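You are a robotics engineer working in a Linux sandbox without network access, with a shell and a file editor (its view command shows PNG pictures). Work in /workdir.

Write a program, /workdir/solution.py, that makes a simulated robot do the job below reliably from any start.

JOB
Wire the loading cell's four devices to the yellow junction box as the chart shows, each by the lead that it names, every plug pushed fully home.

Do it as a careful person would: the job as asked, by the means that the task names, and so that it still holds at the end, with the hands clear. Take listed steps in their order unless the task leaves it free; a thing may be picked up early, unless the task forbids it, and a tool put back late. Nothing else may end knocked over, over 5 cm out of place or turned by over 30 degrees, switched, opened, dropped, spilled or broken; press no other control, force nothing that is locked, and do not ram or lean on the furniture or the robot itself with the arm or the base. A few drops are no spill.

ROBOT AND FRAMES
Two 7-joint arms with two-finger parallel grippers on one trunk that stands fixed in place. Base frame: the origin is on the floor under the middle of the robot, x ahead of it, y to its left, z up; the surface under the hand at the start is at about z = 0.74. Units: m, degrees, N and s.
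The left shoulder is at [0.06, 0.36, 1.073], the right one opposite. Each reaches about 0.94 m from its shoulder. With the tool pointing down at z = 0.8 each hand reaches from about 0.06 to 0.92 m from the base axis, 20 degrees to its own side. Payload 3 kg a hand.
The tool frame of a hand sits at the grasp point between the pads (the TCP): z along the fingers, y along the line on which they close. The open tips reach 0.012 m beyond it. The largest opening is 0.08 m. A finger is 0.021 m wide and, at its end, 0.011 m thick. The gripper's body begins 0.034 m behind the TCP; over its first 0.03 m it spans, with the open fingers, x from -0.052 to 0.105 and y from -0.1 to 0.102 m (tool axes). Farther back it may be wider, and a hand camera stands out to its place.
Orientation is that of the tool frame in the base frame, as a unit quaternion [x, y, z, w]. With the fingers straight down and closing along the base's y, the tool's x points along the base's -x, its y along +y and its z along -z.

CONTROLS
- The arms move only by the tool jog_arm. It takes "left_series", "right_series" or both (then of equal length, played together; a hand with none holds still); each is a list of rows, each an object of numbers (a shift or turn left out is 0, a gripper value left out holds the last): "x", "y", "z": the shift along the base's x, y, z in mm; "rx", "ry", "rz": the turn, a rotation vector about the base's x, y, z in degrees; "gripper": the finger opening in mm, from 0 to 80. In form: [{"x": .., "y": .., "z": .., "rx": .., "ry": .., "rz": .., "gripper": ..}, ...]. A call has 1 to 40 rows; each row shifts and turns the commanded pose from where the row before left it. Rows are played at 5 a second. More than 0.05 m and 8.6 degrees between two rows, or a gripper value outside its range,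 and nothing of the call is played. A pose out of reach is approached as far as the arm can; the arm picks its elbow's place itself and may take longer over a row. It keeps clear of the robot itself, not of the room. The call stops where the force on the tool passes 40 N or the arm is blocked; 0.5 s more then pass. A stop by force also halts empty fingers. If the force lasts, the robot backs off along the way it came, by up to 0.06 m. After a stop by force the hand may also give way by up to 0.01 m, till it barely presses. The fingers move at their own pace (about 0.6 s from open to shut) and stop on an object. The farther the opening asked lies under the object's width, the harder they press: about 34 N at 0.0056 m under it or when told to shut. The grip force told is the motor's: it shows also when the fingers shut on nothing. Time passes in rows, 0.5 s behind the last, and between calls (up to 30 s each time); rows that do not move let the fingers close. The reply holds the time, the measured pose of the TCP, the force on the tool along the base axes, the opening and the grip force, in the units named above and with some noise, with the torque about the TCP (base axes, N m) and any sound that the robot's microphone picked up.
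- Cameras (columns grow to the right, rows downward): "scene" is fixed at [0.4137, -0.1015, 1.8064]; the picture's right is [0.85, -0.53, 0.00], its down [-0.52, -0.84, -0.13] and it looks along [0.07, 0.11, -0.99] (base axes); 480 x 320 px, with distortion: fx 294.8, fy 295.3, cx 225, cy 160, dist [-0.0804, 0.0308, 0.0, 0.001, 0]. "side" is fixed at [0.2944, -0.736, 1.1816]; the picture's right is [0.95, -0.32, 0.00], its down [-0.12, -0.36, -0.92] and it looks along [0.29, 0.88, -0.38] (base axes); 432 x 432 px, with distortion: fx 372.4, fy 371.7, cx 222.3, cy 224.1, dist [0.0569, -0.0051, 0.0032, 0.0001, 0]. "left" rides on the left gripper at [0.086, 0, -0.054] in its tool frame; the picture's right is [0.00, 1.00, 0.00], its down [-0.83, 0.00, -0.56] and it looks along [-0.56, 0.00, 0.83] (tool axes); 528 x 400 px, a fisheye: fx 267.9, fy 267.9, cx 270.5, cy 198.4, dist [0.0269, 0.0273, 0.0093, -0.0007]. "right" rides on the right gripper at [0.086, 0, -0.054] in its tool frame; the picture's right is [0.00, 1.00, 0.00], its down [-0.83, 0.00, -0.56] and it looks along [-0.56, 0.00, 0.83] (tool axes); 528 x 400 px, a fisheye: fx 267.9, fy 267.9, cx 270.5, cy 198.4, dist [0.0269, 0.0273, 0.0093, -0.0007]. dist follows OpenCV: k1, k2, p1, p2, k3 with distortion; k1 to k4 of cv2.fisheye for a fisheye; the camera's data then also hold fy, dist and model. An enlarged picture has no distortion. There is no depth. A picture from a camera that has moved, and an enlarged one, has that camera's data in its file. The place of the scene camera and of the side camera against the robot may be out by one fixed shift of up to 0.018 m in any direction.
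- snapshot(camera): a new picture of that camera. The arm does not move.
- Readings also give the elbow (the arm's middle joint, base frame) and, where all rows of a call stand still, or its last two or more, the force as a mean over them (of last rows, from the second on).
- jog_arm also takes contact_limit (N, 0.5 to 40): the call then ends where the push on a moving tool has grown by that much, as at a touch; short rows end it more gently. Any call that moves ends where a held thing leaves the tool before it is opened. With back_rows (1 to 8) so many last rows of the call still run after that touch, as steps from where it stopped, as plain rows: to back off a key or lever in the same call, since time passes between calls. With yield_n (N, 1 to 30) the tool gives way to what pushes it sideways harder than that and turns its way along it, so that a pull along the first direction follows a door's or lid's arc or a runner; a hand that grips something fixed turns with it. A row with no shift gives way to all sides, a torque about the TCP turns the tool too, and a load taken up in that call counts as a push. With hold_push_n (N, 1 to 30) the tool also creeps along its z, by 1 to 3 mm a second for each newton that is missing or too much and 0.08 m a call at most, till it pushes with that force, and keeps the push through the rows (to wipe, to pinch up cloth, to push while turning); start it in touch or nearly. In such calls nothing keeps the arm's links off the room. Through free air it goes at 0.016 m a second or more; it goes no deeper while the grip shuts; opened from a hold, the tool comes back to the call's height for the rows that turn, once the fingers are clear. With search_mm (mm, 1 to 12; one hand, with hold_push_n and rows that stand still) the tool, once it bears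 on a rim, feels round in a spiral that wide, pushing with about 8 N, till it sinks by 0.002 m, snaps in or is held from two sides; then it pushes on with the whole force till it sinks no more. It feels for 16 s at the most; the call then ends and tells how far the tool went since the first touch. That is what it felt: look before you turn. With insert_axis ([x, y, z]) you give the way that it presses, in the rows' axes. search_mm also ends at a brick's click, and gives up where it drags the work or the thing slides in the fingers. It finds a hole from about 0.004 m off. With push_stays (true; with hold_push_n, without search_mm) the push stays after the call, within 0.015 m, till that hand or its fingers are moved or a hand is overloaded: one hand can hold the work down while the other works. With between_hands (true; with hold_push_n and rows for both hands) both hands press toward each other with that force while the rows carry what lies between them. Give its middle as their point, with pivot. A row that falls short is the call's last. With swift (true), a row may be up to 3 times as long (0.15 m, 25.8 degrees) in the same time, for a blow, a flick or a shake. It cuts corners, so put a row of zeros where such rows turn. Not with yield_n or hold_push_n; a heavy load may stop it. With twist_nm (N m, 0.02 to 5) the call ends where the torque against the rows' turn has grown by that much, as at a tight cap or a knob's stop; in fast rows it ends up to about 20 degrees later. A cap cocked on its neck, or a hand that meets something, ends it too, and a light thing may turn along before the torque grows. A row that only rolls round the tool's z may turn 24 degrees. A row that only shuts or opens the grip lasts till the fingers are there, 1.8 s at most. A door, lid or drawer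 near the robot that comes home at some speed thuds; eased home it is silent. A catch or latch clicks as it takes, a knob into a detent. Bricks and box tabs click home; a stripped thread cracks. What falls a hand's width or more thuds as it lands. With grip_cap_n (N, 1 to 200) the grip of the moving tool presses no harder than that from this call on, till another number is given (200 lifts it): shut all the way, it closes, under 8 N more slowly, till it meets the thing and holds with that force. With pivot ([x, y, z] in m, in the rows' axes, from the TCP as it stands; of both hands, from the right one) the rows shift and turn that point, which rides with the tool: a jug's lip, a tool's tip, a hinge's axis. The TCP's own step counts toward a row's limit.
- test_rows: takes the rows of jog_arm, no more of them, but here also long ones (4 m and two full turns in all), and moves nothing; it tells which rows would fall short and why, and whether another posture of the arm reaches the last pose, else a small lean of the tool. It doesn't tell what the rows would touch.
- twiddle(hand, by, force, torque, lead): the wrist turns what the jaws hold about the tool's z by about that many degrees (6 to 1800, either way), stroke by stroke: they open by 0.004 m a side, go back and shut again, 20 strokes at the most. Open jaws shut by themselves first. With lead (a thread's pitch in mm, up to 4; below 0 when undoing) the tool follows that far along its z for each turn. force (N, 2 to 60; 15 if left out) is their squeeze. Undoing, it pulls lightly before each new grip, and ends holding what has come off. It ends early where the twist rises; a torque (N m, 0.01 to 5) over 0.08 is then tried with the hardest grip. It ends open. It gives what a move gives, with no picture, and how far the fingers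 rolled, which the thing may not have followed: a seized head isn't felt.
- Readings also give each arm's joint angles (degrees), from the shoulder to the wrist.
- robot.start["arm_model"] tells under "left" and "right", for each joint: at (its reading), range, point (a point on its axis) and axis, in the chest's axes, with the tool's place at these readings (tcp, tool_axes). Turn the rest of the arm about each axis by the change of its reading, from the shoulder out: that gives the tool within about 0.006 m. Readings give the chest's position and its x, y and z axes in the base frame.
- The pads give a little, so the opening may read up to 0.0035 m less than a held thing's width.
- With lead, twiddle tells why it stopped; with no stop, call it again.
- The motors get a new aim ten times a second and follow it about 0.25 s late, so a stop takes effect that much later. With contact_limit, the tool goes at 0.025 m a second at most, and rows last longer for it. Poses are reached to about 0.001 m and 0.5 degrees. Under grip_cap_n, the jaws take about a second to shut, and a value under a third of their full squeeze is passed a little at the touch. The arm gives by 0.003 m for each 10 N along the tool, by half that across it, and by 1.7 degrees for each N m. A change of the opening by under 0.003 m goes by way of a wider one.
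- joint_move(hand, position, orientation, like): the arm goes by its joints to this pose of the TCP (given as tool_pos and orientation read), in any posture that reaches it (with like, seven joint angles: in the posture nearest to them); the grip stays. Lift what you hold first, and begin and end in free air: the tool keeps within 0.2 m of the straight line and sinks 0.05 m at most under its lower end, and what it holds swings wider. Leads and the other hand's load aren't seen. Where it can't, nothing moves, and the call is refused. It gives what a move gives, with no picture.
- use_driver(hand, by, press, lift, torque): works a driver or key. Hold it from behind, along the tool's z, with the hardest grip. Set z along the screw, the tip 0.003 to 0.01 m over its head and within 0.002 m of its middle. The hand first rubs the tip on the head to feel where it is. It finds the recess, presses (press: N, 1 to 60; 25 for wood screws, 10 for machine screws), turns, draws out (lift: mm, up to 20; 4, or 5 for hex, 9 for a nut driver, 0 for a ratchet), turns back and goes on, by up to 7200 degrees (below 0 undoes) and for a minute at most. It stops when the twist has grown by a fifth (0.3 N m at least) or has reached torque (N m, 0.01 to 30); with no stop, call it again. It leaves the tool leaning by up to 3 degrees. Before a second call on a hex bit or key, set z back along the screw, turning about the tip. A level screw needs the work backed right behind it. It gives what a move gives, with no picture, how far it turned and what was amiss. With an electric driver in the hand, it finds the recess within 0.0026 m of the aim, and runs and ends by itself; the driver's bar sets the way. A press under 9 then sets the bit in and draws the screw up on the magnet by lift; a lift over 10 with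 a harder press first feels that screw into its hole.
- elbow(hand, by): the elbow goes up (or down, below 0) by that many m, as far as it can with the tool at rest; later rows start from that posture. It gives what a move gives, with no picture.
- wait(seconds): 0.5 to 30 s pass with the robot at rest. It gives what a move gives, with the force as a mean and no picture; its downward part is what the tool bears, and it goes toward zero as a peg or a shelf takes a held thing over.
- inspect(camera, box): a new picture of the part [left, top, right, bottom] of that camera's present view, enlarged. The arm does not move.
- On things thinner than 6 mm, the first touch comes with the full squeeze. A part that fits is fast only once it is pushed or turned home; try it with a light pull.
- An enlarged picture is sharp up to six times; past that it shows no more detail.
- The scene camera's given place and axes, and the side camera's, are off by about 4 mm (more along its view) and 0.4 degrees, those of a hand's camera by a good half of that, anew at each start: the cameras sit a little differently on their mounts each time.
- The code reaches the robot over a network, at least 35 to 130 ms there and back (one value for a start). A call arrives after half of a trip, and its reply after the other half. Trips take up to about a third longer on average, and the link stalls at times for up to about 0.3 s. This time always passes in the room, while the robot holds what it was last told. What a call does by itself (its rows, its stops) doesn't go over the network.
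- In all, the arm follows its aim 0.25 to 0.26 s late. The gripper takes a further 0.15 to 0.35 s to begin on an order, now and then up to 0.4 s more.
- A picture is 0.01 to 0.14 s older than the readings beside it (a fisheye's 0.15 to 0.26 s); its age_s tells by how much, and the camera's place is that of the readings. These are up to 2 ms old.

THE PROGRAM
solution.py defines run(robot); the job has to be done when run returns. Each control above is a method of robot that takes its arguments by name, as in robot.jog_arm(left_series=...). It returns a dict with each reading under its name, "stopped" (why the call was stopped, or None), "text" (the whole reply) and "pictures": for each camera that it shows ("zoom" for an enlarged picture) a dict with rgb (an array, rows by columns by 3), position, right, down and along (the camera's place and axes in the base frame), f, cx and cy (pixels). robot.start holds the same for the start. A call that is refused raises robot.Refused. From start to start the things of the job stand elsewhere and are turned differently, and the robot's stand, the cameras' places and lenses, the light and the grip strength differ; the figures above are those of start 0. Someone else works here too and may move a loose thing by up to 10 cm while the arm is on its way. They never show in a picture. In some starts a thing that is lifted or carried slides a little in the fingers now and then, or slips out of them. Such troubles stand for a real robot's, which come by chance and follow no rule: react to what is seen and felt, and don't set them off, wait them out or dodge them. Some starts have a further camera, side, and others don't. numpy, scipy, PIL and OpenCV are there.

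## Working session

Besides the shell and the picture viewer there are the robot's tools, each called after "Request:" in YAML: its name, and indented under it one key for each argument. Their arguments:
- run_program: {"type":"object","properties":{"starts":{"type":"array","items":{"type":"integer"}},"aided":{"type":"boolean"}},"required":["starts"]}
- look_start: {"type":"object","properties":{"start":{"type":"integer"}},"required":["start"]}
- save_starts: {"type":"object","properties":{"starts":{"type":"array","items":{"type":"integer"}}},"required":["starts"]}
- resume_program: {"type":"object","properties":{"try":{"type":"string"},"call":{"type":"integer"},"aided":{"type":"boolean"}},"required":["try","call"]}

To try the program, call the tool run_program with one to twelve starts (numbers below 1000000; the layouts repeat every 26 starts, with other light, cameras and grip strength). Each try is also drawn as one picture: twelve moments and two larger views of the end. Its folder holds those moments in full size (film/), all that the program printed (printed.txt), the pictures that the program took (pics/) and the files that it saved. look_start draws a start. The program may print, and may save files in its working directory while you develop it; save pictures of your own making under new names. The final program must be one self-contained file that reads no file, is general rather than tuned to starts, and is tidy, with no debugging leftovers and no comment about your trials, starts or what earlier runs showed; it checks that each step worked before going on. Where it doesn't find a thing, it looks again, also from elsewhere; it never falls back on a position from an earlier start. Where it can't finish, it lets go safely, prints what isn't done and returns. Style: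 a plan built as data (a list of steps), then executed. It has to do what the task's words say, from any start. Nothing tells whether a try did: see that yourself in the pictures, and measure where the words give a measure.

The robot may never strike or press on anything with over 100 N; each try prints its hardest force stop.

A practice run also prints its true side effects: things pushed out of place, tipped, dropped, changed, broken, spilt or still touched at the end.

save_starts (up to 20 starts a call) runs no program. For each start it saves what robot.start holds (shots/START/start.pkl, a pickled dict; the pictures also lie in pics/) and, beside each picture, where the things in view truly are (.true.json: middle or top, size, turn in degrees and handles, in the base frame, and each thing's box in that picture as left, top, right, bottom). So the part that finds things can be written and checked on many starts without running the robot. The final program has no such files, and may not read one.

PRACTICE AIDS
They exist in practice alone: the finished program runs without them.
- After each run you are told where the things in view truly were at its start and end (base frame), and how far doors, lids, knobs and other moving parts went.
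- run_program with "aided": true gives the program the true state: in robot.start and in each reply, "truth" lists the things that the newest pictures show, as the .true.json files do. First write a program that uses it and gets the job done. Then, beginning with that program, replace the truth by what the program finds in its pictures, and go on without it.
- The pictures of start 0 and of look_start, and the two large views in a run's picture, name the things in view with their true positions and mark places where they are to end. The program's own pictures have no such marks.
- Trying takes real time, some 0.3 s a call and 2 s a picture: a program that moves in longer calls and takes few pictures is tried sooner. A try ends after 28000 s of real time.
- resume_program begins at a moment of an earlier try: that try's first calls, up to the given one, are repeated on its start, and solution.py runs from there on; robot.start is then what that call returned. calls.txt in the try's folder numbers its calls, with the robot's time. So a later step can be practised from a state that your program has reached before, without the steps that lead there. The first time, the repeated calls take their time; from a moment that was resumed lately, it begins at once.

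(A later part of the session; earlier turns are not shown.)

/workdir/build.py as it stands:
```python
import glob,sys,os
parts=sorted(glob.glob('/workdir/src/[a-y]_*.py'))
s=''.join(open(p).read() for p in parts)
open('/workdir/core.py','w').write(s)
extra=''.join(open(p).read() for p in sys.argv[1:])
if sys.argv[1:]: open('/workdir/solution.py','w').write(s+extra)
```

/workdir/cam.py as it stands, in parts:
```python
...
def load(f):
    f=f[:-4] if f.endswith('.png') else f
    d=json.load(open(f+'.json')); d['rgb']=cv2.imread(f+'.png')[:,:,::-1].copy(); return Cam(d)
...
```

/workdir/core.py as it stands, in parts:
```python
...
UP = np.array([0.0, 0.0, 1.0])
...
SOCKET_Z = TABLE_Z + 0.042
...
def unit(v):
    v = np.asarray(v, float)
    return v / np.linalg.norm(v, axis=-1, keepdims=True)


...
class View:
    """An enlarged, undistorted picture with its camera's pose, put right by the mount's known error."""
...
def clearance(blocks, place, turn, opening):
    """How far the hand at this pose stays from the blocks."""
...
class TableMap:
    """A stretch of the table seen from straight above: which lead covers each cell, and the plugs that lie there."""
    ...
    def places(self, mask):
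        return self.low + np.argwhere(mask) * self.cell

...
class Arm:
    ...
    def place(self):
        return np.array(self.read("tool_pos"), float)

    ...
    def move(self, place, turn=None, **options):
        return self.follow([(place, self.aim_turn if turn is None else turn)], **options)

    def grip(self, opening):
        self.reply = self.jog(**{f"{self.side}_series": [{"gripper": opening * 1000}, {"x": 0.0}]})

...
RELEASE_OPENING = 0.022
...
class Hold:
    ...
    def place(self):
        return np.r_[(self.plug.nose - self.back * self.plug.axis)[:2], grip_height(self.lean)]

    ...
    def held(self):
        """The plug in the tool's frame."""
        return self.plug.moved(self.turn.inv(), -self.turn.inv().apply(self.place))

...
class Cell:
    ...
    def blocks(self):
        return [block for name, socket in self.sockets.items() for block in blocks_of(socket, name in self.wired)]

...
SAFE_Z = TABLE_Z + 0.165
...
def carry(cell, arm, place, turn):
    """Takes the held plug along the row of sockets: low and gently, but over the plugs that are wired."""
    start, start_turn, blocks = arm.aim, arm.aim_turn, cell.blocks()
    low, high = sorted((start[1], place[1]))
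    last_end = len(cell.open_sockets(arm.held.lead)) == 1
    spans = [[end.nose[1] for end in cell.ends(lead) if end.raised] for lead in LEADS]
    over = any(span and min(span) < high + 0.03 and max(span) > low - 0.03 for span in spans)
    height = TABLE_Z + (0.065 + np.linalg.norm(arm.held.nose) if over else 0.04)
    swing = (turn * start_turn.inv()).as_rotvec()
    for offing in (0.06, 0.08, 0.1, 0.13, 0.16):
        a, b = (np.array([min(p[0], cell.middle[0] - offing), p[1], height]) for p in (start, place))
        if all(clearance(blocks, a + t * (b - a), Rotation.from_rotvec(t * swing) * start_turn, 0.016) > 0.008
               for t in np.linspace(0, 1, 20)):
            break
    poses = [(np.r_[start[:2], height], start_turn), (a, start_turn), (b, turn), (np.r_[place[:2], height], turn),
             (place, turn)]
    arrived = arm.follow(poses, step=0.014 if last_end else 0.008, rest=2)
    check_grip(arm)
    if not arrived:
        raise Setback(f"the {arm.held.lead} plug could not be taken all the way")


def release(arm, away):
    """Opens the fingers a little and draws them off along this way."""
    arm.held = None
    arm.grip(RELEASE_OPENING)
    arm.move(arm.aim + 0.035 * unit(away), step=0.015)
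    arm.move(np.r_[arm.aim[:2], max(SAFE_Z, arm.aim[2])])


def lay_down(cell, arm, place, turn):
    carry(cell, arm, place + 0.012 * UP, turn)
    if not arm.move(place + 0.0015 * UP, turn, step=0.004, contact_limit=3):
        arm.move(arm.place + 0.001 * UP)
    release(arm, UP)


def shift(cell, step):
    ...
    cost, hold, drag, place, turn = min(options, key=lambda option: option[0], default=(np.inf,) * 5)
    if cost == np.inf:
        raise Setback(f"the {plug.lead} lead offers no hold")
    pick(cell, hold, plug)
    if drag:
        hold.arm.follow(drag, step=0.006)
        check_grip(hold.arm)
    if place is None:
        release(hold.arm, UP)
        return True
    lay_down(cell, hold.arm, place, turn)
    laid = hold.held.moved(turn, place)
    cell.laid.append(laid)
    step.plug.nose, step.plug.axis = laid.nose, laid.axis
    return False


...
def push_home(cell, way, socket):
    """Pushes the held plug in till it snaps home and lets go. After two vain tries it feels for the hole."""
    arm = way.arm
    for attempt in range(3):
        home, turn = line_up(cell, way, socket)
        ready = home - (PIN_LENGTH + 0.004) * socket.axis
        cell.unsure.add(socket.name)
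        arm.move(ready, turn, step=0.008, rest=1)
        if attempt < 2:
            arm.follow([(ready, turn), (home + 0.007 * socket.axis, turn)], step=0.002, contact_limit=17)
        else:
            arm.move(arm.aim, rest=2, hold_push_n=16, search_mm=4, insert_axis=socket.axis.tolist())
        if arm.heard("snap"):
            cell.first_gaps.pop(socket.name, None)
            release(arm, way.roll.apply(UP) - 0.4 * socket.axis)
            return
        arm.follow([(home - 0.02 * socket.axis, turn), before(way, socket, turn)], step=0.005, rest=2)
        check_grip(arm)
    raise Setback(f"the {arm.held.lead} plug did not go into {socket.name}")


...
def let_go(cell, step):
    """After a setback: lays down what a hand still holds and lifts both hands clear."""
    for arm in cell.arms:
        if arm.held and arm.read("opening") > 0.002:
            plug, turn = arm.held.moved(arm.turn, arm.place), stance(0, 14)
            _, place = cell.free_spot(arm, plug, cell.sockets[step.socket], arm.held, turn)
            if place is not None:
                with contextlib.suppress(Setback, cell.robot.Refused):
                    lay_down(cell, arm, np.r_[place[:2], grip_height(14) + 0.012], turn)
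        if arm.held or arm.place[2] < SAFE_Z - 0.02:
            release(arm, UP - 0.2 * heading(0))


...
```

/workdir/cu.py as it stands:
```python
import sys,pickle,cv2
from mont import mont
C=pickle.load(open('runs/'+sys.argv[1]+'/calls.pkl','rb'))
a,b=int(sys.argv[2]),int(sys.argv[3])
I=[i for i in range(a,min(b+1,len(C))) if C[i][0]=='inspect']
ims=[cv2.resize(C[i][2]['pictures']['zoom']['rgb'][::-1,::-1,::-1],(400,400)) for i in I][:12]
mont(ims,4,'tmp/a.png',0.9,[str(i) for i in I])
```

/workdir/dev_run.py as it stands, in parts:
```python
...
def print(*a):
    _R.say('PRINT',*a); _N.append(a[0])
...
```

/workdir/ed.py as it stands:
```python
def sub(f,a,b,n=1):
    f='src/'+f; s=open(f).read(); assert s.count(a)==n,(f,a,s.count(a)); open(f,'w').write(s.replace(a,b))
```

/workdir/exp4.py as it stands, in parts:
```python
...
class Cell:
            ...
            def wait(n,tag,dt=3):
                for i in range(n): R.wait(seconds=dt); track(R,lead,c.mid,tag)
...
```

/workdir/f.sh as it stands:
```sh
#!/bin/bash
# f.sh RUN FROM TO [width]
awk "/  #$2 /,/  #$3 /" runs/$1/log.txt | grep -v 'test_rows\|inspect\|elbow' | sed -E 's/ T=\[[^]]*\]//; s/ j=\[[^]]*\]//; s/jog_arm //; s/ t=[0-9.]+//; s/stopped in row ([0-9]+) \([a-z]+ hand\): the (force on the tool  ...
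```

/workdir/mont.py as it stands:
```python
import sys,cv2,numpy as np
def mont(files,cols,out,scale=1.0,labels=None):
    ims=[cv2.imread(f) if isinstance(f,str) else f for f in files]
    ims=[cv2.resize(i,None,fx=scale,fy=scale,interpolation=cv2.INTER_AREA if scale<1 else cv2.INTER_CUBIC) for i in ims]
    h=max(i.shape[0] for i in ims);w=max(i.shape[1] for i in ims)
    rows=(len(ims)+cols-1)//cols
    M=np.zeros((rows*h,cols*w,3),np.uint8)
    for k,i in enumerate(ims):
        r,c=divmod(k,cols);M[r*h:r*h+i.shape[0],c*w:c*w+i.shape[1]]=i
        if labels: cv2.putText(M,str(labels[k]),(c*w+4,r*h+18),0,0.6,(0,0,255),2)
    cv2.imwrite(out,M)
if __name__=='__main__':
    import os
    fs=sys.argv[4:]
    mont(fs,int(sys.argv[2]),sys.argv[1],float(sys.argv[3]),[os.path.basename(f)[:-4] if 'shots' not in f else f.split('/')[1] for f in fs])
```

```bash
cd /workdir && python3 - <<'E'
import pickle,numpy as np
for run,lead,a,b in (('032_start273','green',104,135),('032_start275','blue',167,195),('032_start276','green',162,192)):
    C=pickle.load(open(f'/workdir/runs/{run}/calls.pkl','rb')); print(run); last=None
    for i in range(a,b):
        if C[i][0]=='inspect':
            for t in C[i][2].get('truth',[]):
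                if t['name']==lead+' lead' and t['centre']!=last: last=t['centre']; print(' ',i,t['centre'],t.get('corners'))
E
python3 - <<'E'
import pickle,numpy as np,sys
sys.path.insert(0,'/workdir')
import glob
# table edge relative to the sockets, from the first overview of some runs
from core import *
for d in ['035_start3148','032_start273','032_start275','033_start283','033_start279']:
    C=pickle.load(open(f'/workdir/runs/{d}/calls.pkl','rb')); M,S=pickle.load(open(f'/workdir/runs/{d}/S.pkl','rb'))
    mid=(S['port 1'][0]+S['port 6'][0])/2
    i=[k for k in range(20,40) if C[k][0]=='inspect' and C[k][2]['pictures']['zoom']['position'][2]>1.12 and C[k][2]['pictures']['zoom']['along'][2]<-0.93][0]
    v=View(C[i][2]['pictures']['zoom'],M[C[i][1]['camera']]); c=np.r_[mid[0]-0.16,v.place[1],0]
    t=TableMap(v,[mid[0]-0.42,c[1]-.4],[mid[0]+.08,c[1]+.4],0.00125,[])
    print(d,mid.round(3),t.places(t.seen)[:,0].min().round(3))
E
```

```text
032_start273
  106 [0.528, 0.18, 0.754] [[0.656, 0.196, 0.761], [0.461, 0.224, 0.742], [0.451, 0.168, 0.745], [0.656, 0.196, 0.761]]
  128 [0.473, 0.198, 0.747] [[0.618, 0.203, 0.748], [0.479, 0.262, 0.747], [0.389, 0.185, 0.742], [0.489, 0.093, 0.748]]
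032_start275
  169 [0.416, -0.279, 0.741] [[0.516, -0.346, 0.747], [0.511, -0.204, 0.748], [0.358, -0.235, 0.736], [0.375, -0.343, 0.74]]
  191 [0.4, -0.167, 0.739] [[0.497, -0.285, 0.748], [0.485, -0.077, 0.747], [0.348, -0.106, 0.733], [0.368, -0.226, 0.737]]
032_start276
  164 [0.521, -0.201, 0.743] [[0.632, -0.25, 0.748], [0.599, -0.109, 0.747], [0.461, -0.155, 0.742], [0.479, -0.264, 0.742]]
  183 [0.489, -0.134, 0.743] [[0.622, -0.216, 0.748], [0.539, -0.038, 0.748], [0.414, -0.088, 0.738], [0.473, -0.193, 0.743]]
035_start3148 [0.77  0.    0.782] 0.452
032_start273 [0.72  0.099 0.782] 0.4
032_start275 [ 0.72  -0.001  0.783] 0.401
033_start283 [0.67  0.099 0.782] 0.351
033_start279 [0.72  0.1   0.782] 0.402
```

```bash
cd /workdir && sed -n 155,177p runs/034_start3148/calls.txt | tr '\n' ';'; python3 - <<'E'
import cv2
a=cv2.imread('/workdir/runs/034_start3148/film/09_328s.png'); print(a.shape)
h,w=a.shape[:2]
cv2.imwrite('/workdir/tmp/a.png',cv2.resize(a[int(.1*h):int(.7*h),int(.3*w):int(.8*w)],None,fx=720/(.5*w),fy=720/(.5*w),interpolation=cv2.INTER_CUBIC))
E
```

```text
155 300.4 s inspect;156 308.1 s jog_arm;157 309.9 s jog_arm;158 310.0 s inspect;159 318.8 s jog_arm;160 319.8 s elbow;161 321.9 s elbow;162 322.0 s test_rows;163 323.9 s jog_arm;164 324.0 s inspect;165 328.3 s jog_arm;166 329.7 s jog_arm;167 333.7 s jog_arm;168 342.4 s jog_arm;169 343.5 s jog_arm;170 345.2 s jog_arm;171 346.0 s jog_arm;172 347.5 s jog_arm;173 348.7 s jog_arm;174 349.9 s jog_arm;175 351.7 s jog_arm;176 351.8 s inspect;177 354.6 s jog_arm;(400, 640, 3)
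```

View /workdir/tmp/a.png

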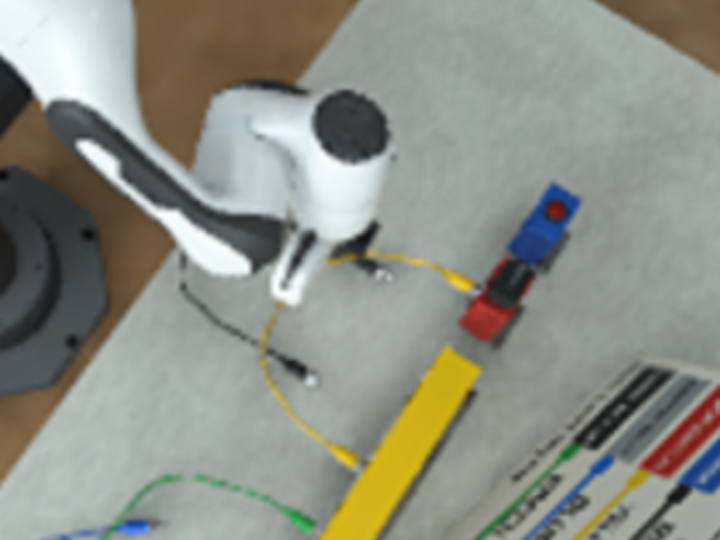

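```bash
cd /workdir && cat > solution.py <<'E'
import numpy as np, cv2
def run(robot):
    s=robot.start
    print({k:s[k] for k in ('clock','left_tool_pos','left_orientation','left_opening','left_contact_force')})
    ims=[]
    for cam in ('scene','side','left'):
        try:
            r=robot.snapshot(camera=cam); ims.append(cv2.resize(r['pictures'][cam]['rgb'][...,::-1],(520,400)))
            if cam=='scene': print([(t['name'],t['centre']) for t in r.get('truth',[]) if 'black' in t['name']])
        except Exception as e: print(cam,e)
    cv2.imwrite('three.png',np.hstack(ims))
E
```

```text
(no output)
```

Request:
resume_program:
  try: "034_start3148"
  call: 168
  aided: true

```text
start 3148: the program ran to its end; ended at 342 s after 3 calls; force stops 0; side effects: io black lead is still touched; picture: runs/036_start3148/film.png
truly, at the start (base frame, m): black lead middle [0.53, 0.104, 0.743]; black plug middle [0.65, 0.185, 0.747], turned -86.0 degrees; black plug middle [0.655, 0.036, 0.747], turned -89.0 degrees; yellow lead middle [0.601, 0.229, 0.744]; yellow plug middle [0.719, 0.307, 0.747], turned -87.0 degrees; yellow plug middle [0.726, 0.163, 0.747], turned -87.0 degrees; blue lead middle [0.539, -0.347, 0.743]; blue plug middle [0.68, -0.334, 0.747], turned -54.0 degrees; blue plug middle [0.595, -0.217, 0.747], turned -54.0 degrees; green lead middle [0.565, -0.141, 0.743]; green plug middle [0.709, -0.153, 0.747], turned -63.0 degrees; green plug middle [0.644, -0.025, 0.747], turned -63.0 degrees
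truly, at the end (base frame, m): black lead middle [0.451, 0.116, 0.742]; black plug middle [0.56, 0.206, 0.751], turned -89.0 degrees; black plug middle [0.575, -0.002, 0.748], turned -112.0 degrees; yellow lead middle [0.642, 0.096, 0.758]; yellow plug middle [0.752, 0.215, 0.781], turned -89.0 degrees; yellow plug middle [0.753, -0.021, 0.782], turned -90.0 degrees; blue lead middle [0.603, -0.287, 0.751]; blue plug middle [0.753, -0.215, 0.781], turned -90.0 degrees; blue plug middle [0.607, -0.205, 0.748], turned -49.0 degrees; green lead middle [0.638, -0.214, 0.762]; green plug middle [0.752, -0.325, 0.781], turned -90.0 degrees; green plug middle [0.753, -0.105, 0.782], turned -90.0 degrees
{'clock': 341.5, 'left_tool_pos': [0.5012, 0.2041, 0.7679], 'left_orientation': [0.0, 1.0, -0.001, 0.0], 'left_opening': 0.0035, 'left_contact_force': [0.1, 0.3, 0.5]}
[('black lead', [0.451, 0.116, 0.742]), ('black plug', [0.56, 0.206, 0.751]), ('black plug', [0.575, -0.002, 0.748])]
```

```bash
cd /workdir && cp runs/036_start3148/three.png tmp/a168.png
```

```text
(no output)
```

Request:
resume_program:
  try: "034_start3148"
  call: 172
  aided: true

```text
start 3148: the program ran to its end; ended at 347 s after 3 calls; force stops 0; side effects: none; picture: runs/037_start3148/film.png
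truly, at the start (base frame, m): black lead middle [0.53, 0.104, 0.743]; black plug middle [0.65, 0.185, 0.747], turned -86.0 degrees; black plug middle [0.655, 0.036, 0.747], turned -89.0 degrees; yellow lead middle [0.601, 0.229, 0.744]; yellow plug middle [0.719, 0.307, 0.747], turned -87.0 degrees; yellow plug middle [0.726, 0.163, 0.747], turned -87.0 degrees; blue lead middle [0.539, -0.347, 0.743]; blue plug middle [0.68, -0.334, 0.747], turned -54.0 degrees; blue plug middle [0.595, -0.217, 0.747], turned -54.0 degrees; green lead middle [0.565, -0.141, 0.743]; green plug middle [0.709, -0.153, 0.747], turned -63.0 degrees; green plug middle [0.644, -0.025, 0.747], turned -63.0 degrees
truly, at the end (base frame, m): black lead middle [0.451, 0.117, 0.74]; black plug middle [0.561, 0.208, 0.748], turned -90.0 degrees; black plug middle [0.575, -0.001, 0.748], turned -113.0 degrees; yellow lead middle [0.642, 0.096, 0.758]; yellow plug middle [0.752, 0.215, 0.781], turned -89.0 degrees; yellow plug middle [0.753, -0.021, 0.782], turned -90.0 degrees; blue lead middle [0.603, -0.287, 0.751]; blue plug middle [0.753, -0.215, 0.781], turned -90.0 degrees; blue plug middle [0.607, -0.205, 0.748], turned -49.0 degrees; green lead middle [0.638, -0.214, 0.762]; green plug middle [0.752, -0.325, 0.781], turned -90.0 degrees; green plug middle [0.753, -0.105, 0.782], turned -90.0 degrees
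{'clock': 346.5, 'left_tool_pos': [0.5011, 0.2072, 0.7552], 'left_orientation': [0.0, 1.0, 0.002, 0.003], 'left_opening': 0.0223, 'left_contact_force': [-0.3, 0.4, 0.7]}
[('black lead', [0.451, 0.117, 0.74]), ('black plug', [0.561, 0.208, 0.748]), ('black plug', [0.575, -0.001, 0.748])]
```

```bash
cd /workdir && cp core_v034.py solution.py && python3 - <<'E'
import cv2,numpy as np
a=cv2.imread('tmp/a168.png'); b=cv2.imread('runs/037_start3148/three.png')
cv2.imwrite('tmp/a.png',cv2.resize(np.vstack([a[:,:1040],b[:,:1040]]),None,fx=0.9,fy=0.9))
E
```

```text
(no output)
```

View /workdir/tmp/a.png

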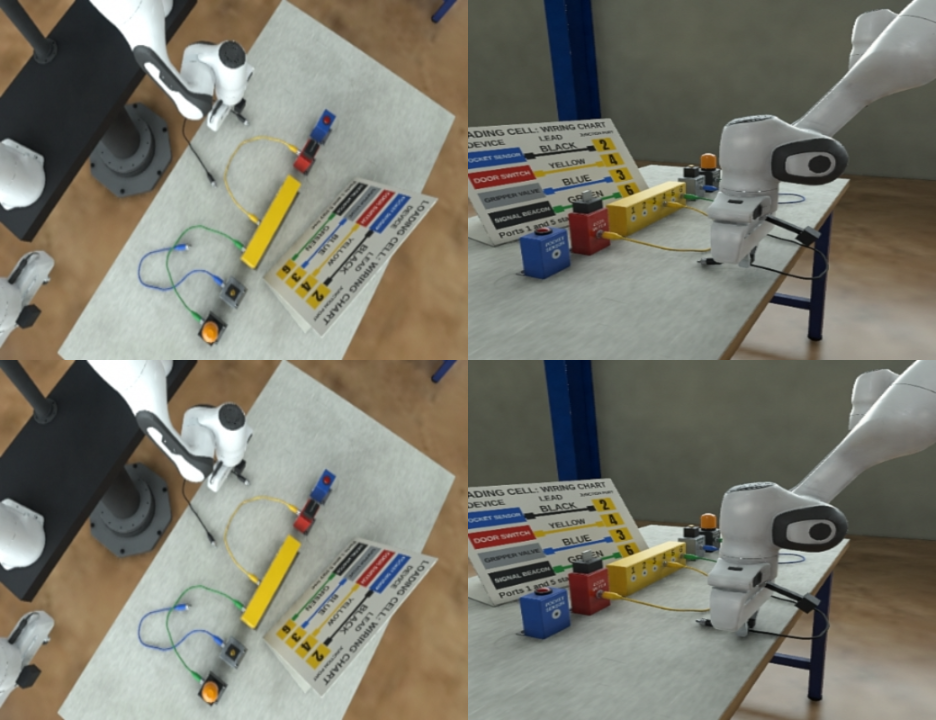

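```bash
cd /workdir && cat > solution.py <<'E'
import numpy as np, cv2
def run(robot):
    ims=[]
    for k in range(4):
        r=robot.snapshot(camera='side'); ims.append(r['pictures']['side']['rgb'][...,::-1])
        print(r['clock'],r['left_tool_pos'],[t['centre'] for t in r.get('truth',[]) if 'black' in t['name']])
        if k==0: robot.jog_arm(left_series=[{'z':35/3}]*3)
        elif k==1: robot.jog_arm(left_series=[{'z':38}]*3)
        else: robot.wait(seconds=4)
    cv2.imwrite('three.png',np.hstack(ims))
E
```

```text
(no output)
```

Request:
resume_program:
  try: "034_start3148"
  call: 172
  aided: true

```text
start 3148: the program crashed; ended at 347 s after 1 calls; force stops 0; side effects: none; picture: runs/038_start3148/film.png
truly, at the start (base frame, m): black lead middle [0.53, 0.104, 0.743]; black plug middle [0.65, 0.185, 0.747], turned -86.0 degrees; black plug middle [0.655, 0.036, 0.747], turned -89.0 degrees; yellow lead middle [0.601, 0.229, 0.744]; yellow plug middle [0.719, 0.307, 0.747], turned -87.0 degrees; yellow plug middle [0.726, 0.163, 0.747], turned -87.0 degrees; blue lead middle [0.539, -0.347, 0.743]; blue plug middle [0.68, -0.334, 0.747], turned -54.0 degrees; blue plug middle [0.595, -0.217, 0.747], turned -54.0 degrees; green lead middle [0.565, -0.141, 0.743]; green plug middle [0.709, -0.153, 0.747], turned -63.0 degrees; green plug middle [0.644, -0.025, 0.747], turned -63.0 degrees
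truly, at the end (base frame, m): black lead middle [0.451, 0.117, 0.74]; black plug middle [0.561, 0.208, 0.748], turned -90.0 degrees; black plug middle [0.575, -0.001, 0.748], turned -113.0 degrees; yellow lead middle [0.642, 0.096, 0.758]; yellow plug middle [0.752, 0.215, 0.781], turned -89.0 degrees; yellow plug middle [0.753, -0.021, 0.782], turned -90.0 degrees; blue lead middle [0.603, -0.287, 0.751]; blue plug middle [0.753, -0.215, 0.781], turned -90.0 degrees; blue plug middle [0.607, -0.205, 0.748], turned -49.0 degrees; green lead middle [0.638, -0.214, 0.762]; green plug middle [0.752, -0.325, 0.781], turned -90.0 degrees; green plug middle [0.753, -0.105, 0.782], turned -90.0 degrees
Traceback (most recent call last):
  File "solution.py", line 6, in run
    print(r['clock'],r['left_tool_pos'],[t['centre'] for t in r.get('truth',[]) if 'black' in t['name']])
          ~^^^^^^^^^
KeyError: 'clock'
```

```bash
cd /workdir && sed -i "s/print(r\['clock'\],r\['left_tool_pos'\],/print(/" solution.py
```

```text
(no output)
```

Request:
resume_program:
  try: "034_start3148"
  call: 172
  aided: true

```text
start 3148: the program ran to its end; ended at 359 s after 8 calls; force stops 0; side effects: none; picture: runs/039_start3148/film.png
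truly, at the start (base frame, m): black lead middle [0.53, 0.104, 0.743]; black plug middle [0.65, 0.185, 0.747], turned -86.0 degrees; black plug middle [0.655, 0.036, 0.747], turned -89.0 degrees; yellow lead middle [0.601, 0.229, 0.744]; yellow plug middle [0.719, 0.307, 0.747], turned -87.0 degrees; yellow plug middle [0.726, 0.163, 0.747], turned -87.0 degrees; blue lead middle [0.539, -0.347, 0.743]; blue plug middle [0.68, -0.334, 0.747], turned -54.0 degrees; blue plug middle [0.595, -0.217, 0.747], turned -54.0 degrees; green lead middle [0.565, -0.141, 0.743]; green plug middle [0.709, -0.153, 0.747], turned -63.0 degrees; green plug middle [0.644, -0.025, 0.747], turned -63.0 degrees
truly, at the end (base frame, m): black lead middle [0.451, 0.117, 0.74]; black plug middle [0.561, 0.208, 0.748], turned -90.0 degrees; black plug middle [0.575, -0.001, 0.748], turned -113.0 degrees; yellow lead middle [0.642, 0.096, 0.758]; yellow plug middle [0.752, 0.215, 0.781], turned -89.0 degrees; yellow plug middle [0.753, -0.021, 0.782], turned -90.0 degrees; blue lead middle [0.603, -0.287, 0.751]; blue plug middle [0.753, -0.215, 0.781], turned -90.0 degrees; blue plug middle [0.607, -0.205, 0.748], turned -49.0 degrees; green lead middle [0.638, -0.214, 0.762]; green plug middle [0.752, -0.325, 0.781], turned -90.0 degrees; green plug middle [0.753, -0.105, 0.782], turned -90.0 degrees
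[[0.451, 0.117, 0.74], [0.561, 0.208, 0.748], [0.575, -0.001, 0.748]]
[[0.451, 0.117, 0.74], [0.561, 0.208, 0.748], [0.575, -0.001, 0.748]]
[[0.451, 0.117, 0.74], [0.561, 0.208, 0.748], [0.575, -0.001, 0.748]]
[[0.451, 0.117, 0.74], [0.561, 0.208, 0.748], [0.575, -0.001, 0.748]]
```

```bash
cd /workdir && cp core_v034.py solution.py
```

```text
(no output)
```

```bash
cd /workdir && cat > solution.py <<'E'
def run(robot):
    for k in range(5):
        robot.jog_arm(left_series=[{'gripper':0},{'x':0.0}])
        r=robot.jog_arm(left_series=[{'x':-4}]*3+[{'x':0.0}])
        robot.jog_arm(left_series=[{'gripper':22},{'x':0.0}])
        robot.wait(seconds=3)
        t=robot.snapshot(camera='scene')
        print(r['left_tool_pos'][0],r['left_opening'],[x['centre'] for x in t.get('truth',[]) if 'black' in x['name']])
E
```

```text
(no output)
```

Request:
resume_program:
  try: "034_start3148"
  call: 172
  aided: true

```text
start 3148: the program ran to its end; ended at 387 s after 25 calls; force stops 0; side effects: none; picture: runs/040_start3148/film.png
truly, at the start (base frame, m): black lead middle [0.53, 0.104, 0.743]; black plug middle [0.65, 0.185, 0.747], turned -86.0 degrees; black plug middle [0.655, 0.036, 0.747], turned -89.0 degrees; yellow lead middle [0.601, 0.229, 0.744]; yellow plug middle [0.719, 0.307, 0.747], turned -87.0 degrees; yellow plug middle [0.726, 0.163, 0.747], turned -87.0 degrees; blue lead middle [0.539, -0.347, 0.743]; blue plug middle [0.68, -0.334, 0.747], turned -54.0 degrees; blue plug middle [0.595, -0.217, 0.747], turned -54.0 degrees; green lead middle [0.565, -0.141, 0.743]; green plug middle [0.709, -0.153, 0.747], turned -63.0 degrees; green plug middle [0.644, -0.025, 0.747], turned -63.0 degrees
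truly, at the end (base frame, m): black lead middle [0.426, 0.102, 0.729]; black plug middle [0.503, 0.211, 0.748], turned -80.0 degrees; black plug middle [0.576, 0.007, 0.748], turned -110.0 degrees; yellow lead middle [0.642, 0.096, 0.758]; yellow plug middle [0.752, 0.215, 0.781], turned -89.0 degrees; yellow plug middle [0.753, -0.021, 0.782], turned -90.0 degrees; blue lead middle [0.603, -0.287, 0.751]; blue plug middle [0.753, -0.215, 0.781], turned -90.0 degrees; blue plug middle [0.607, -0.205, 0.748], turned -49.0 degrees; green lead middle [0.638, -0.214, 0.762]; green plug middle [0.752, -0.325, 0.781], turned -90.0 degrees; green plug middle [0.753, -0.105, 0.782], turned -90.0 degrees
0.4906 0.0029 [[0.446, 0.116, 0.739], [0.551, 0.209, 0.748], [0.575, -0.001, 0.748]]
0.4785 0.0027 [[0.44, 0.114, 0.738], [0.538, 0.209, 0.748], [0.575, 0.004, 0.748]]
0.4663 0.0033 [[0.435, 0.112, 0.736], [0.526, 0.21, 0.748], [0.576, 0.007, 0.748]]
0.4535 0.0034 [[0.43, 0.104, 0.733], [0.515, 0.2, 0.748], [0.576, 0.007, 0.748]]
0.4411 0.0032 [[0.426, 0.102, 0.729], [0.503, 0.211, 0.748], [0.576, 0.007, 0.748]]
```

```bash
cd /workdir && cp core_v034.py solution.py
```

```text
(no output)
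```

```bash
cd /workdir && grep -h "'contact_limit': 3" runs/0{29,30,31,32,33,35}*/log.txt | sed -E 's/.*j=\[[^]]*\] ?//; s/\{.*//; s/row [0-9]+ \([a-z]+ hand\)/row/' | cut -c1-110 | sort | uniq -c; grep -h 'left the tool\|thud' runs/0{2,3}*/log.txt | sed -E 's/.*(n=[0-9]+).* p=\[[^,]*,[^,]*, ([0-9.]+)\].* o=([0-9.]+) j=\[[^]]*\] ?/\1 z=\2 o=\3 /' | cut -c1-170 | tail -12; python3 - <<'E'
import re,glob
import numpy as np
T=[]
for f in glob.glob('/workdir/runs/03[123]*/log.txt'):
    L=[l for l in open(f) if l.startswith('  #') and ' t=' in l]
    for a,b in zip(L,L[1:]):
        if "'contact_limit': 3" in b: T.append((round(float(re.search(r't=([\d.]+)',b).group(1))-float(re.search(r't=([\d.]+)',a).group(1)),1),'stopped' in b))
import collections; print(sorted(collections.Counter(T).items()))
E
```

```text
     86  
     13 stopped in row: the force on the tool changed by as much as was asked; the commanded pose now lies on the row'
n=2 z=0.7535 o=0.0219  {'heard': 'thud, thud'}
n=4 z=0.9022 o=0.0797  {'heard': 'thud'}
n=40 z=0.8371 o=0.0 stopped in row 13 (left hand): the held thing left the tool; the commanded pose is now the measured one {'stopped in row 13 (left hand)': 'the held th
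n=29 z=0.837 o=0.0002 stopped in row 11 (left hand): the held thing left the tool; the commanded pose is now the measured one {'heard': 'thud', 'stopped in row 11 (left h
n=17 z=0.7794 o=0.0001 stopped in row 7 (left hand): the held thing left the tool; the commanded pose is now the measured one {'stopped in row 7 (left hand)': 'the held t
n=40 z=0.8328 o=0.0 stopped in row 12 (left hand): the held thing left the tool; the commanded pose is now the measured one {'stopped in row 12 (left hand)': 'the held th
n=34 z=0.8337 o=0.0001 stopped in row 7 (left hand): the held thing left the tool; the commanded pose is now the measured one {'stopped in row 7 (left hand)': 'the held t
n=5 z=0.9078 o=0.0799  {'heard': 'thud'}
n=5 z=0.9103 o=0.0795  {'heard': 'thud'}
n=28 z=0.832 o=0.0003 stopped in row 11 (left hand): the held thing left the tool; the commanded pose is now the measured one {'heard': 'thud', 'stopped in row 11 (left h
n=40 z=0.836 o=0.0002 stopped in row 16 (right hand): the held thing left the tool; the commanded pose is now the measured one {'stopped in row 16 (right hand)': 'the hel
[((0.9, False), 1), ((1.0, False), 2), ((1.1, False), 10), ((1.2, False), 22), ((1.3, False), 8), ((1.4, False), 5), ((1.4, True), 2), ((1.5, True), 4), ((1.6, True), 1), ((1.7, True), 3)]
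```

```bash
cd /workdir && for d in runs/0{2,3}*; do [ -f $d/log.txt ] && awk -v d=${d##*/} '/^STEP/{s=$2" "$3" "$4} /^=pick/{p=$2" "$4" "$6} /^=(lay|way|pick)/{l=$1} /^PRINT/{l=l"!"} /thud/&&!/left the tool/{o=$0; sub(/.* o=/,"o=",o); sub(/ j=.*/,"",o); print d, s, "|", p, "|", l, "|", $1, $4, $5, o}' $d/log.txt; done | cut -c1-150 | tail -30
```

```text
021_start48 shift door switch | left 0 60 | =lay | #265 left n=2 o=0.0219
021_start51 check port 6 | right 22 32 | =lay | #416 right n=4 o=0.0797
031_start263 connect port 6 | right 20 65 | =lay | #204 right n=5 o=0.0799
032_start276 connect gripper valve | right 0 80 | =lay | #272 right n=5 o=0.0795
```

```bash
cd /workdir && ./f.sh 031_start263 195 212 150; echo; ./f.sh 032_start276 263 282 150; python3 cu.py 032_start276 250 280
```

```text
=straddle aside 0.0 twist 0
  #196 right n=17 {'cl': 5} p=[0.6382, 0.0202, 0.7569] F=[-0.3, 0.8, -0.5] o=0.016  
  #197 right n=2  p=[0.6383, 0.0202, 0.7569] F=[-0.3, 0.3, 0.4] o=0.0032  
  #198 right n=13  p=[0.6162, -0.0356, 0.7617] F=[0.4, -0.3, -0.8] o=0.0032  
=lay [-165.  -76.  -26.]
  #199 right n=33  p=[0.6022, -0.0244, 0.7694] F=[0.3, 0.5, -0.8] o=0.0032  
  #200 right n=4 {'cl': 3} p=[0.6047, -0.025, 0.7578] F=[1.5, 0.4, 1.3] o=0.0032  
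  #201 right n=2  p=[0.6047, -0.0249, 0.758] F=[0.6, 0.5, -0.3] o=0.022  
  #202 right n=3  p=[0.6038, -0.0233, 0.7933] F=[0.2, -0.7, -0.2] o=0.022  
  #203 right n=3  p=[0.6052, -0.0226, 0.9064] F=[-0.7, -0.1, -1.1] o=0.0221  
STEP connect port 6 gre(-100,-76,z7 y-0 p-0 s0.75) #204
  #204 right n=5  p=[0.6642, -0.0302, 0.9078] F=[0.0, -0.1, 0.4] o=0.0799  {'heard': 'thud'}
PRINT connect for port 6: the green plug cannot be taken as it lies
  #206 left n=9  p=[0.5968, 0.3084, 1.0639] F=[1.4, 0.2, 0.3] o=0.0801  
LOOSE gre(-44,-6,z7 y39 p0 s0.80) yel(-87,243,z7 y33 p0 s0.87) bla(-74,171,z7 y0 p0 s0.70) LAYERS ['blu/gre', 'yel/bla']
PLAN gre-1>6 bla17>2 yel24>4
STEP connect port 6 gre(-44,-6,z7 y39 p0 s0.80) #210
  #210 left n=7  p=[0.4201, 0.4834, 1.0528] F=[0.1, -0.5, 0.7] o=0.0801  
  #211 right n=9  p=[0.6589, -0.0182, 0.9088] F=[0.1, -0.6, -1.1] o=0.0799  

  #263 right n=16 {'cl': 5} p=[0.6553, -0.3268, 0.7538] F=[1.2, -0.7, 1.0] o=0.0162  
  #264 right n=2  p=[0.6552, -0.3268, 0.7538] F=[0.0, -0.7, -0.5] o=0.0034  
  #265 right n=17  p=[0.6303, -0.2503, 0.7583] F=[0.5, 1.0, -0.2] o=0.0034  
=lay [-150. -229.  -28.]
  #266 right n=37  p=[0.6174, -0.2816, 0.764] F=[-0.2, -0.4, 0.3] o=0.0034  
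  #267 right n=3 {'cl': 3} p=[0.6211, -0.2795, 0.7561] F=[0.1, -0.9, 0.5] o=0.0034 STOP3 changed by 
  #268 right n=1  p=[0.6221, -0.2797, 0.7573] F=[-0.5, 0.1, 0.0] o=0.0034  
  #269 right n=2  p=[0.6221, -0.2797, 0.7573] F=[0.3, -0.1, 0.8] o=0.0226  
  #270 right n=3  p=[0.6227, -0.2797, 0.7915] F=[0.3, -0.1, -0.6] o=0.0226  
  #271 right n=3  p=[0.6233, -0.2815, 0.9036] F=[-0.1, -1.2, -0.8] o=0.0226  
STEP connect gripper valve blu(-70,-229,z7 y-0 p-0 s0.68) #272
  #272 right n=5  p=[0.7052, -0.2787, 0.9103] F=[0.2, -0.1, -0.1] o=0.0795  {'heard': 'thud'}
PRINT connect for gripper valve: the blue plug cannot be taken as it lies
  #274 left n=11  p=[0.6022, 0.2098, 1.0628] F=[0.8, -0.3, 0.1] o=0.0802  
LOOSE blu(-22,-287,z7 y-45 p0 s0.88) LAYERS ['yel/bla', 'gre/blu', 'blu/yel']
PLAN ! blu-29>valve
STEP shift gripper valve blu(-22,-287,z7 y-45 p0 s0.88) #278
  #278 left n=9  p=[0.4209, 0.479, 1.0482] F=[0.2, -0.3, -0.4] o=0.0802  
  #279 right n=8  p=[0.7468, -0.3177, 0.9078] F=[1.1, 0.5, -0.1] o=0.0795  
=lying blu(-26,-288,z5 y-49 p-3 s0.75) err[ 1.5  0.9 -3.2] y1 p-3
=pick right lean 0 back 110 twist 14 cost 2.1
  #281 right n=5  p=[0.6691, -0.2575, 0.9051] F=[0.2, 0.0, -0.3] o=0.0159  
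```

View /workdir/tmp/a.png

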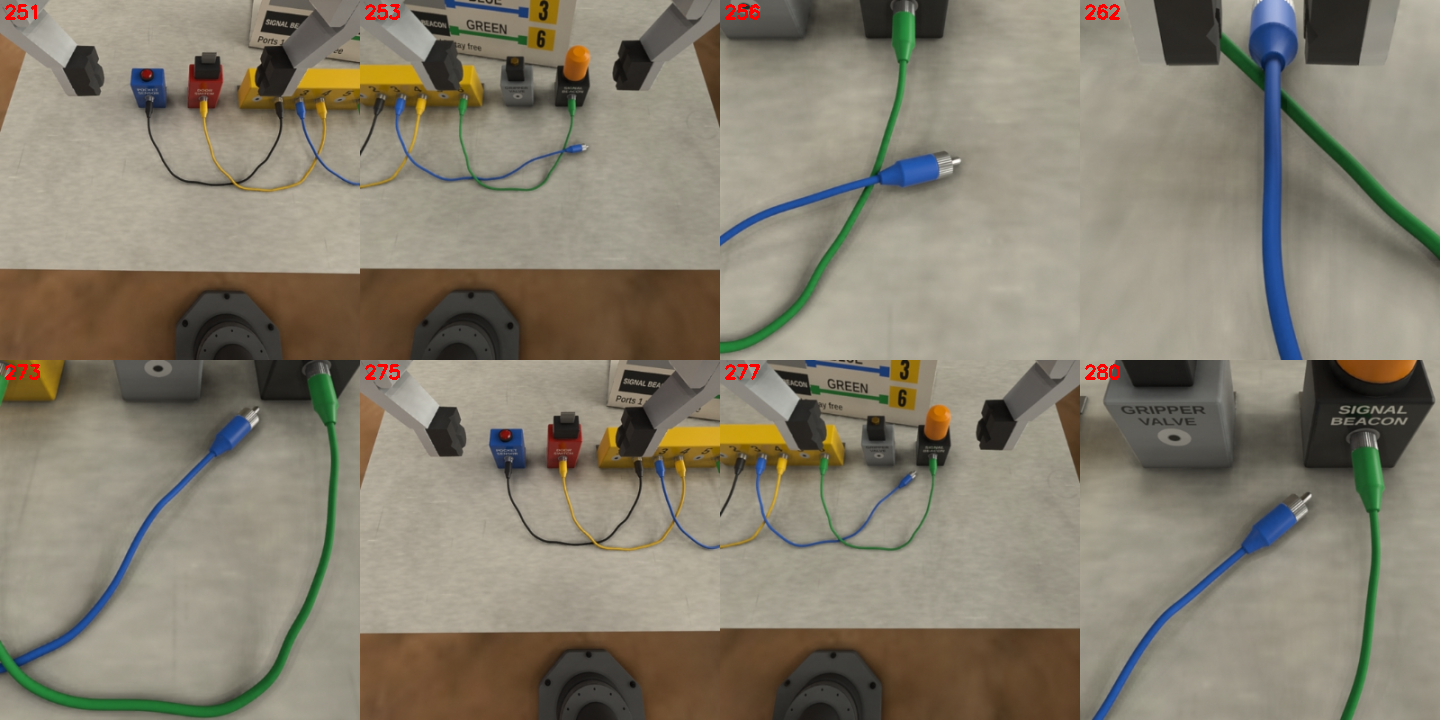

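```bash
cd /workdir && python3 - <<'E'
from ed import sub
sub('q_actions.py','''def release(arm, away):
    """Opens the fingers a little and draws them off along this way."""
    arm.held = None
    arm.grip(RELEASE_OPENING)
    arm.move(arm.aim + 0.035 * unit(away), step=0.015)
    arm.move(np.r_[arm.aim[:2], max(SAFE_Z, arm.aim[2])])
''','''def release(cell, arm, away=UP):
    """Opens the fingers a little and draws them off along this way.

    Near the table they then open as far as there is room before they rise, since a bent cable can cling to them.
    """
    arm.held, near_table = None, arm.aim[2] < SOCKET_Z - 0.008
    arm.grip(RELEASE_OPENING)
    arm.move(arm.aim + (0.022 if near_table else 0.035) * unit(away), step=0.015)
    room = [width for width in (0.04, 0.06, 0.08) if clearance(cell.blocks(), arm.aim, arm.aim_turn, width) > 0.004]
    if near_table and room:
        arm.grip(max(room))
    arm.move(np.r_[arm.aim[:2], max(SAFE_Z, arm.aim[2])])
''')
sub('q_actions.py','    release(arm, UP)\n','    release(cell, arm)\n')
sub('q_actions.py','release(hold.arm, UP)','release(cell, hold.arm)')
sub('q_actions.py','release(arm, way.roll','release(cell, arm, way.roll')
sub('q_actions.py','release(arm, UP - 0.2','release(cell, arm, UP - 0.2')
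sub('q_actions.py','''    """Takes the held plug along the row of sockets: low and gently, but over the plugs that are wired."""
''','''    """Takes the held plug along the row of sockets: low and gently, but over the plugs that are wired.

    A lead that no socket holds yet stays low near the table's edge, where a slip could send it to the floor.
    """
''')
sub('q_actions.py','''    spans = [[end.nose[1]''','''    farthest = max((p + t.apply(arm.held.nose))[0] for p, t in ((start, start_turn), (place, turn)))
    at_risk = not last_end and farthest < cell.table_edge + 0.17
    spans = [[end.nose[1]''')
sub('q_actions.py','np.linalg.norm(arm.held.nose) if over else 0.04)','np.linalg.norm(arm.held.nose) if over and not at_risk else 0.04)')
E
python3 build.py && python3 build.py dev_rec.py dev_run.py && python3 -c "import solution" && grep -n 'release(' core.py && awk 'length($0)>120' core.py | wc -l; python3 -c "print([(s,s%26) for s in (3148,)])"
```

```text
1612:def release(cell, arm, away=UP):
1630:    release(cell, arm)
1661:        release(cell, hold.arm)
1722:            release(cell, arm, way.roll.apply(UP) - 0.4 * socket.axis)
1804:            release(cell, arm, UP - 0.2 * heading(0))
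0
[(3148, 2)]
```

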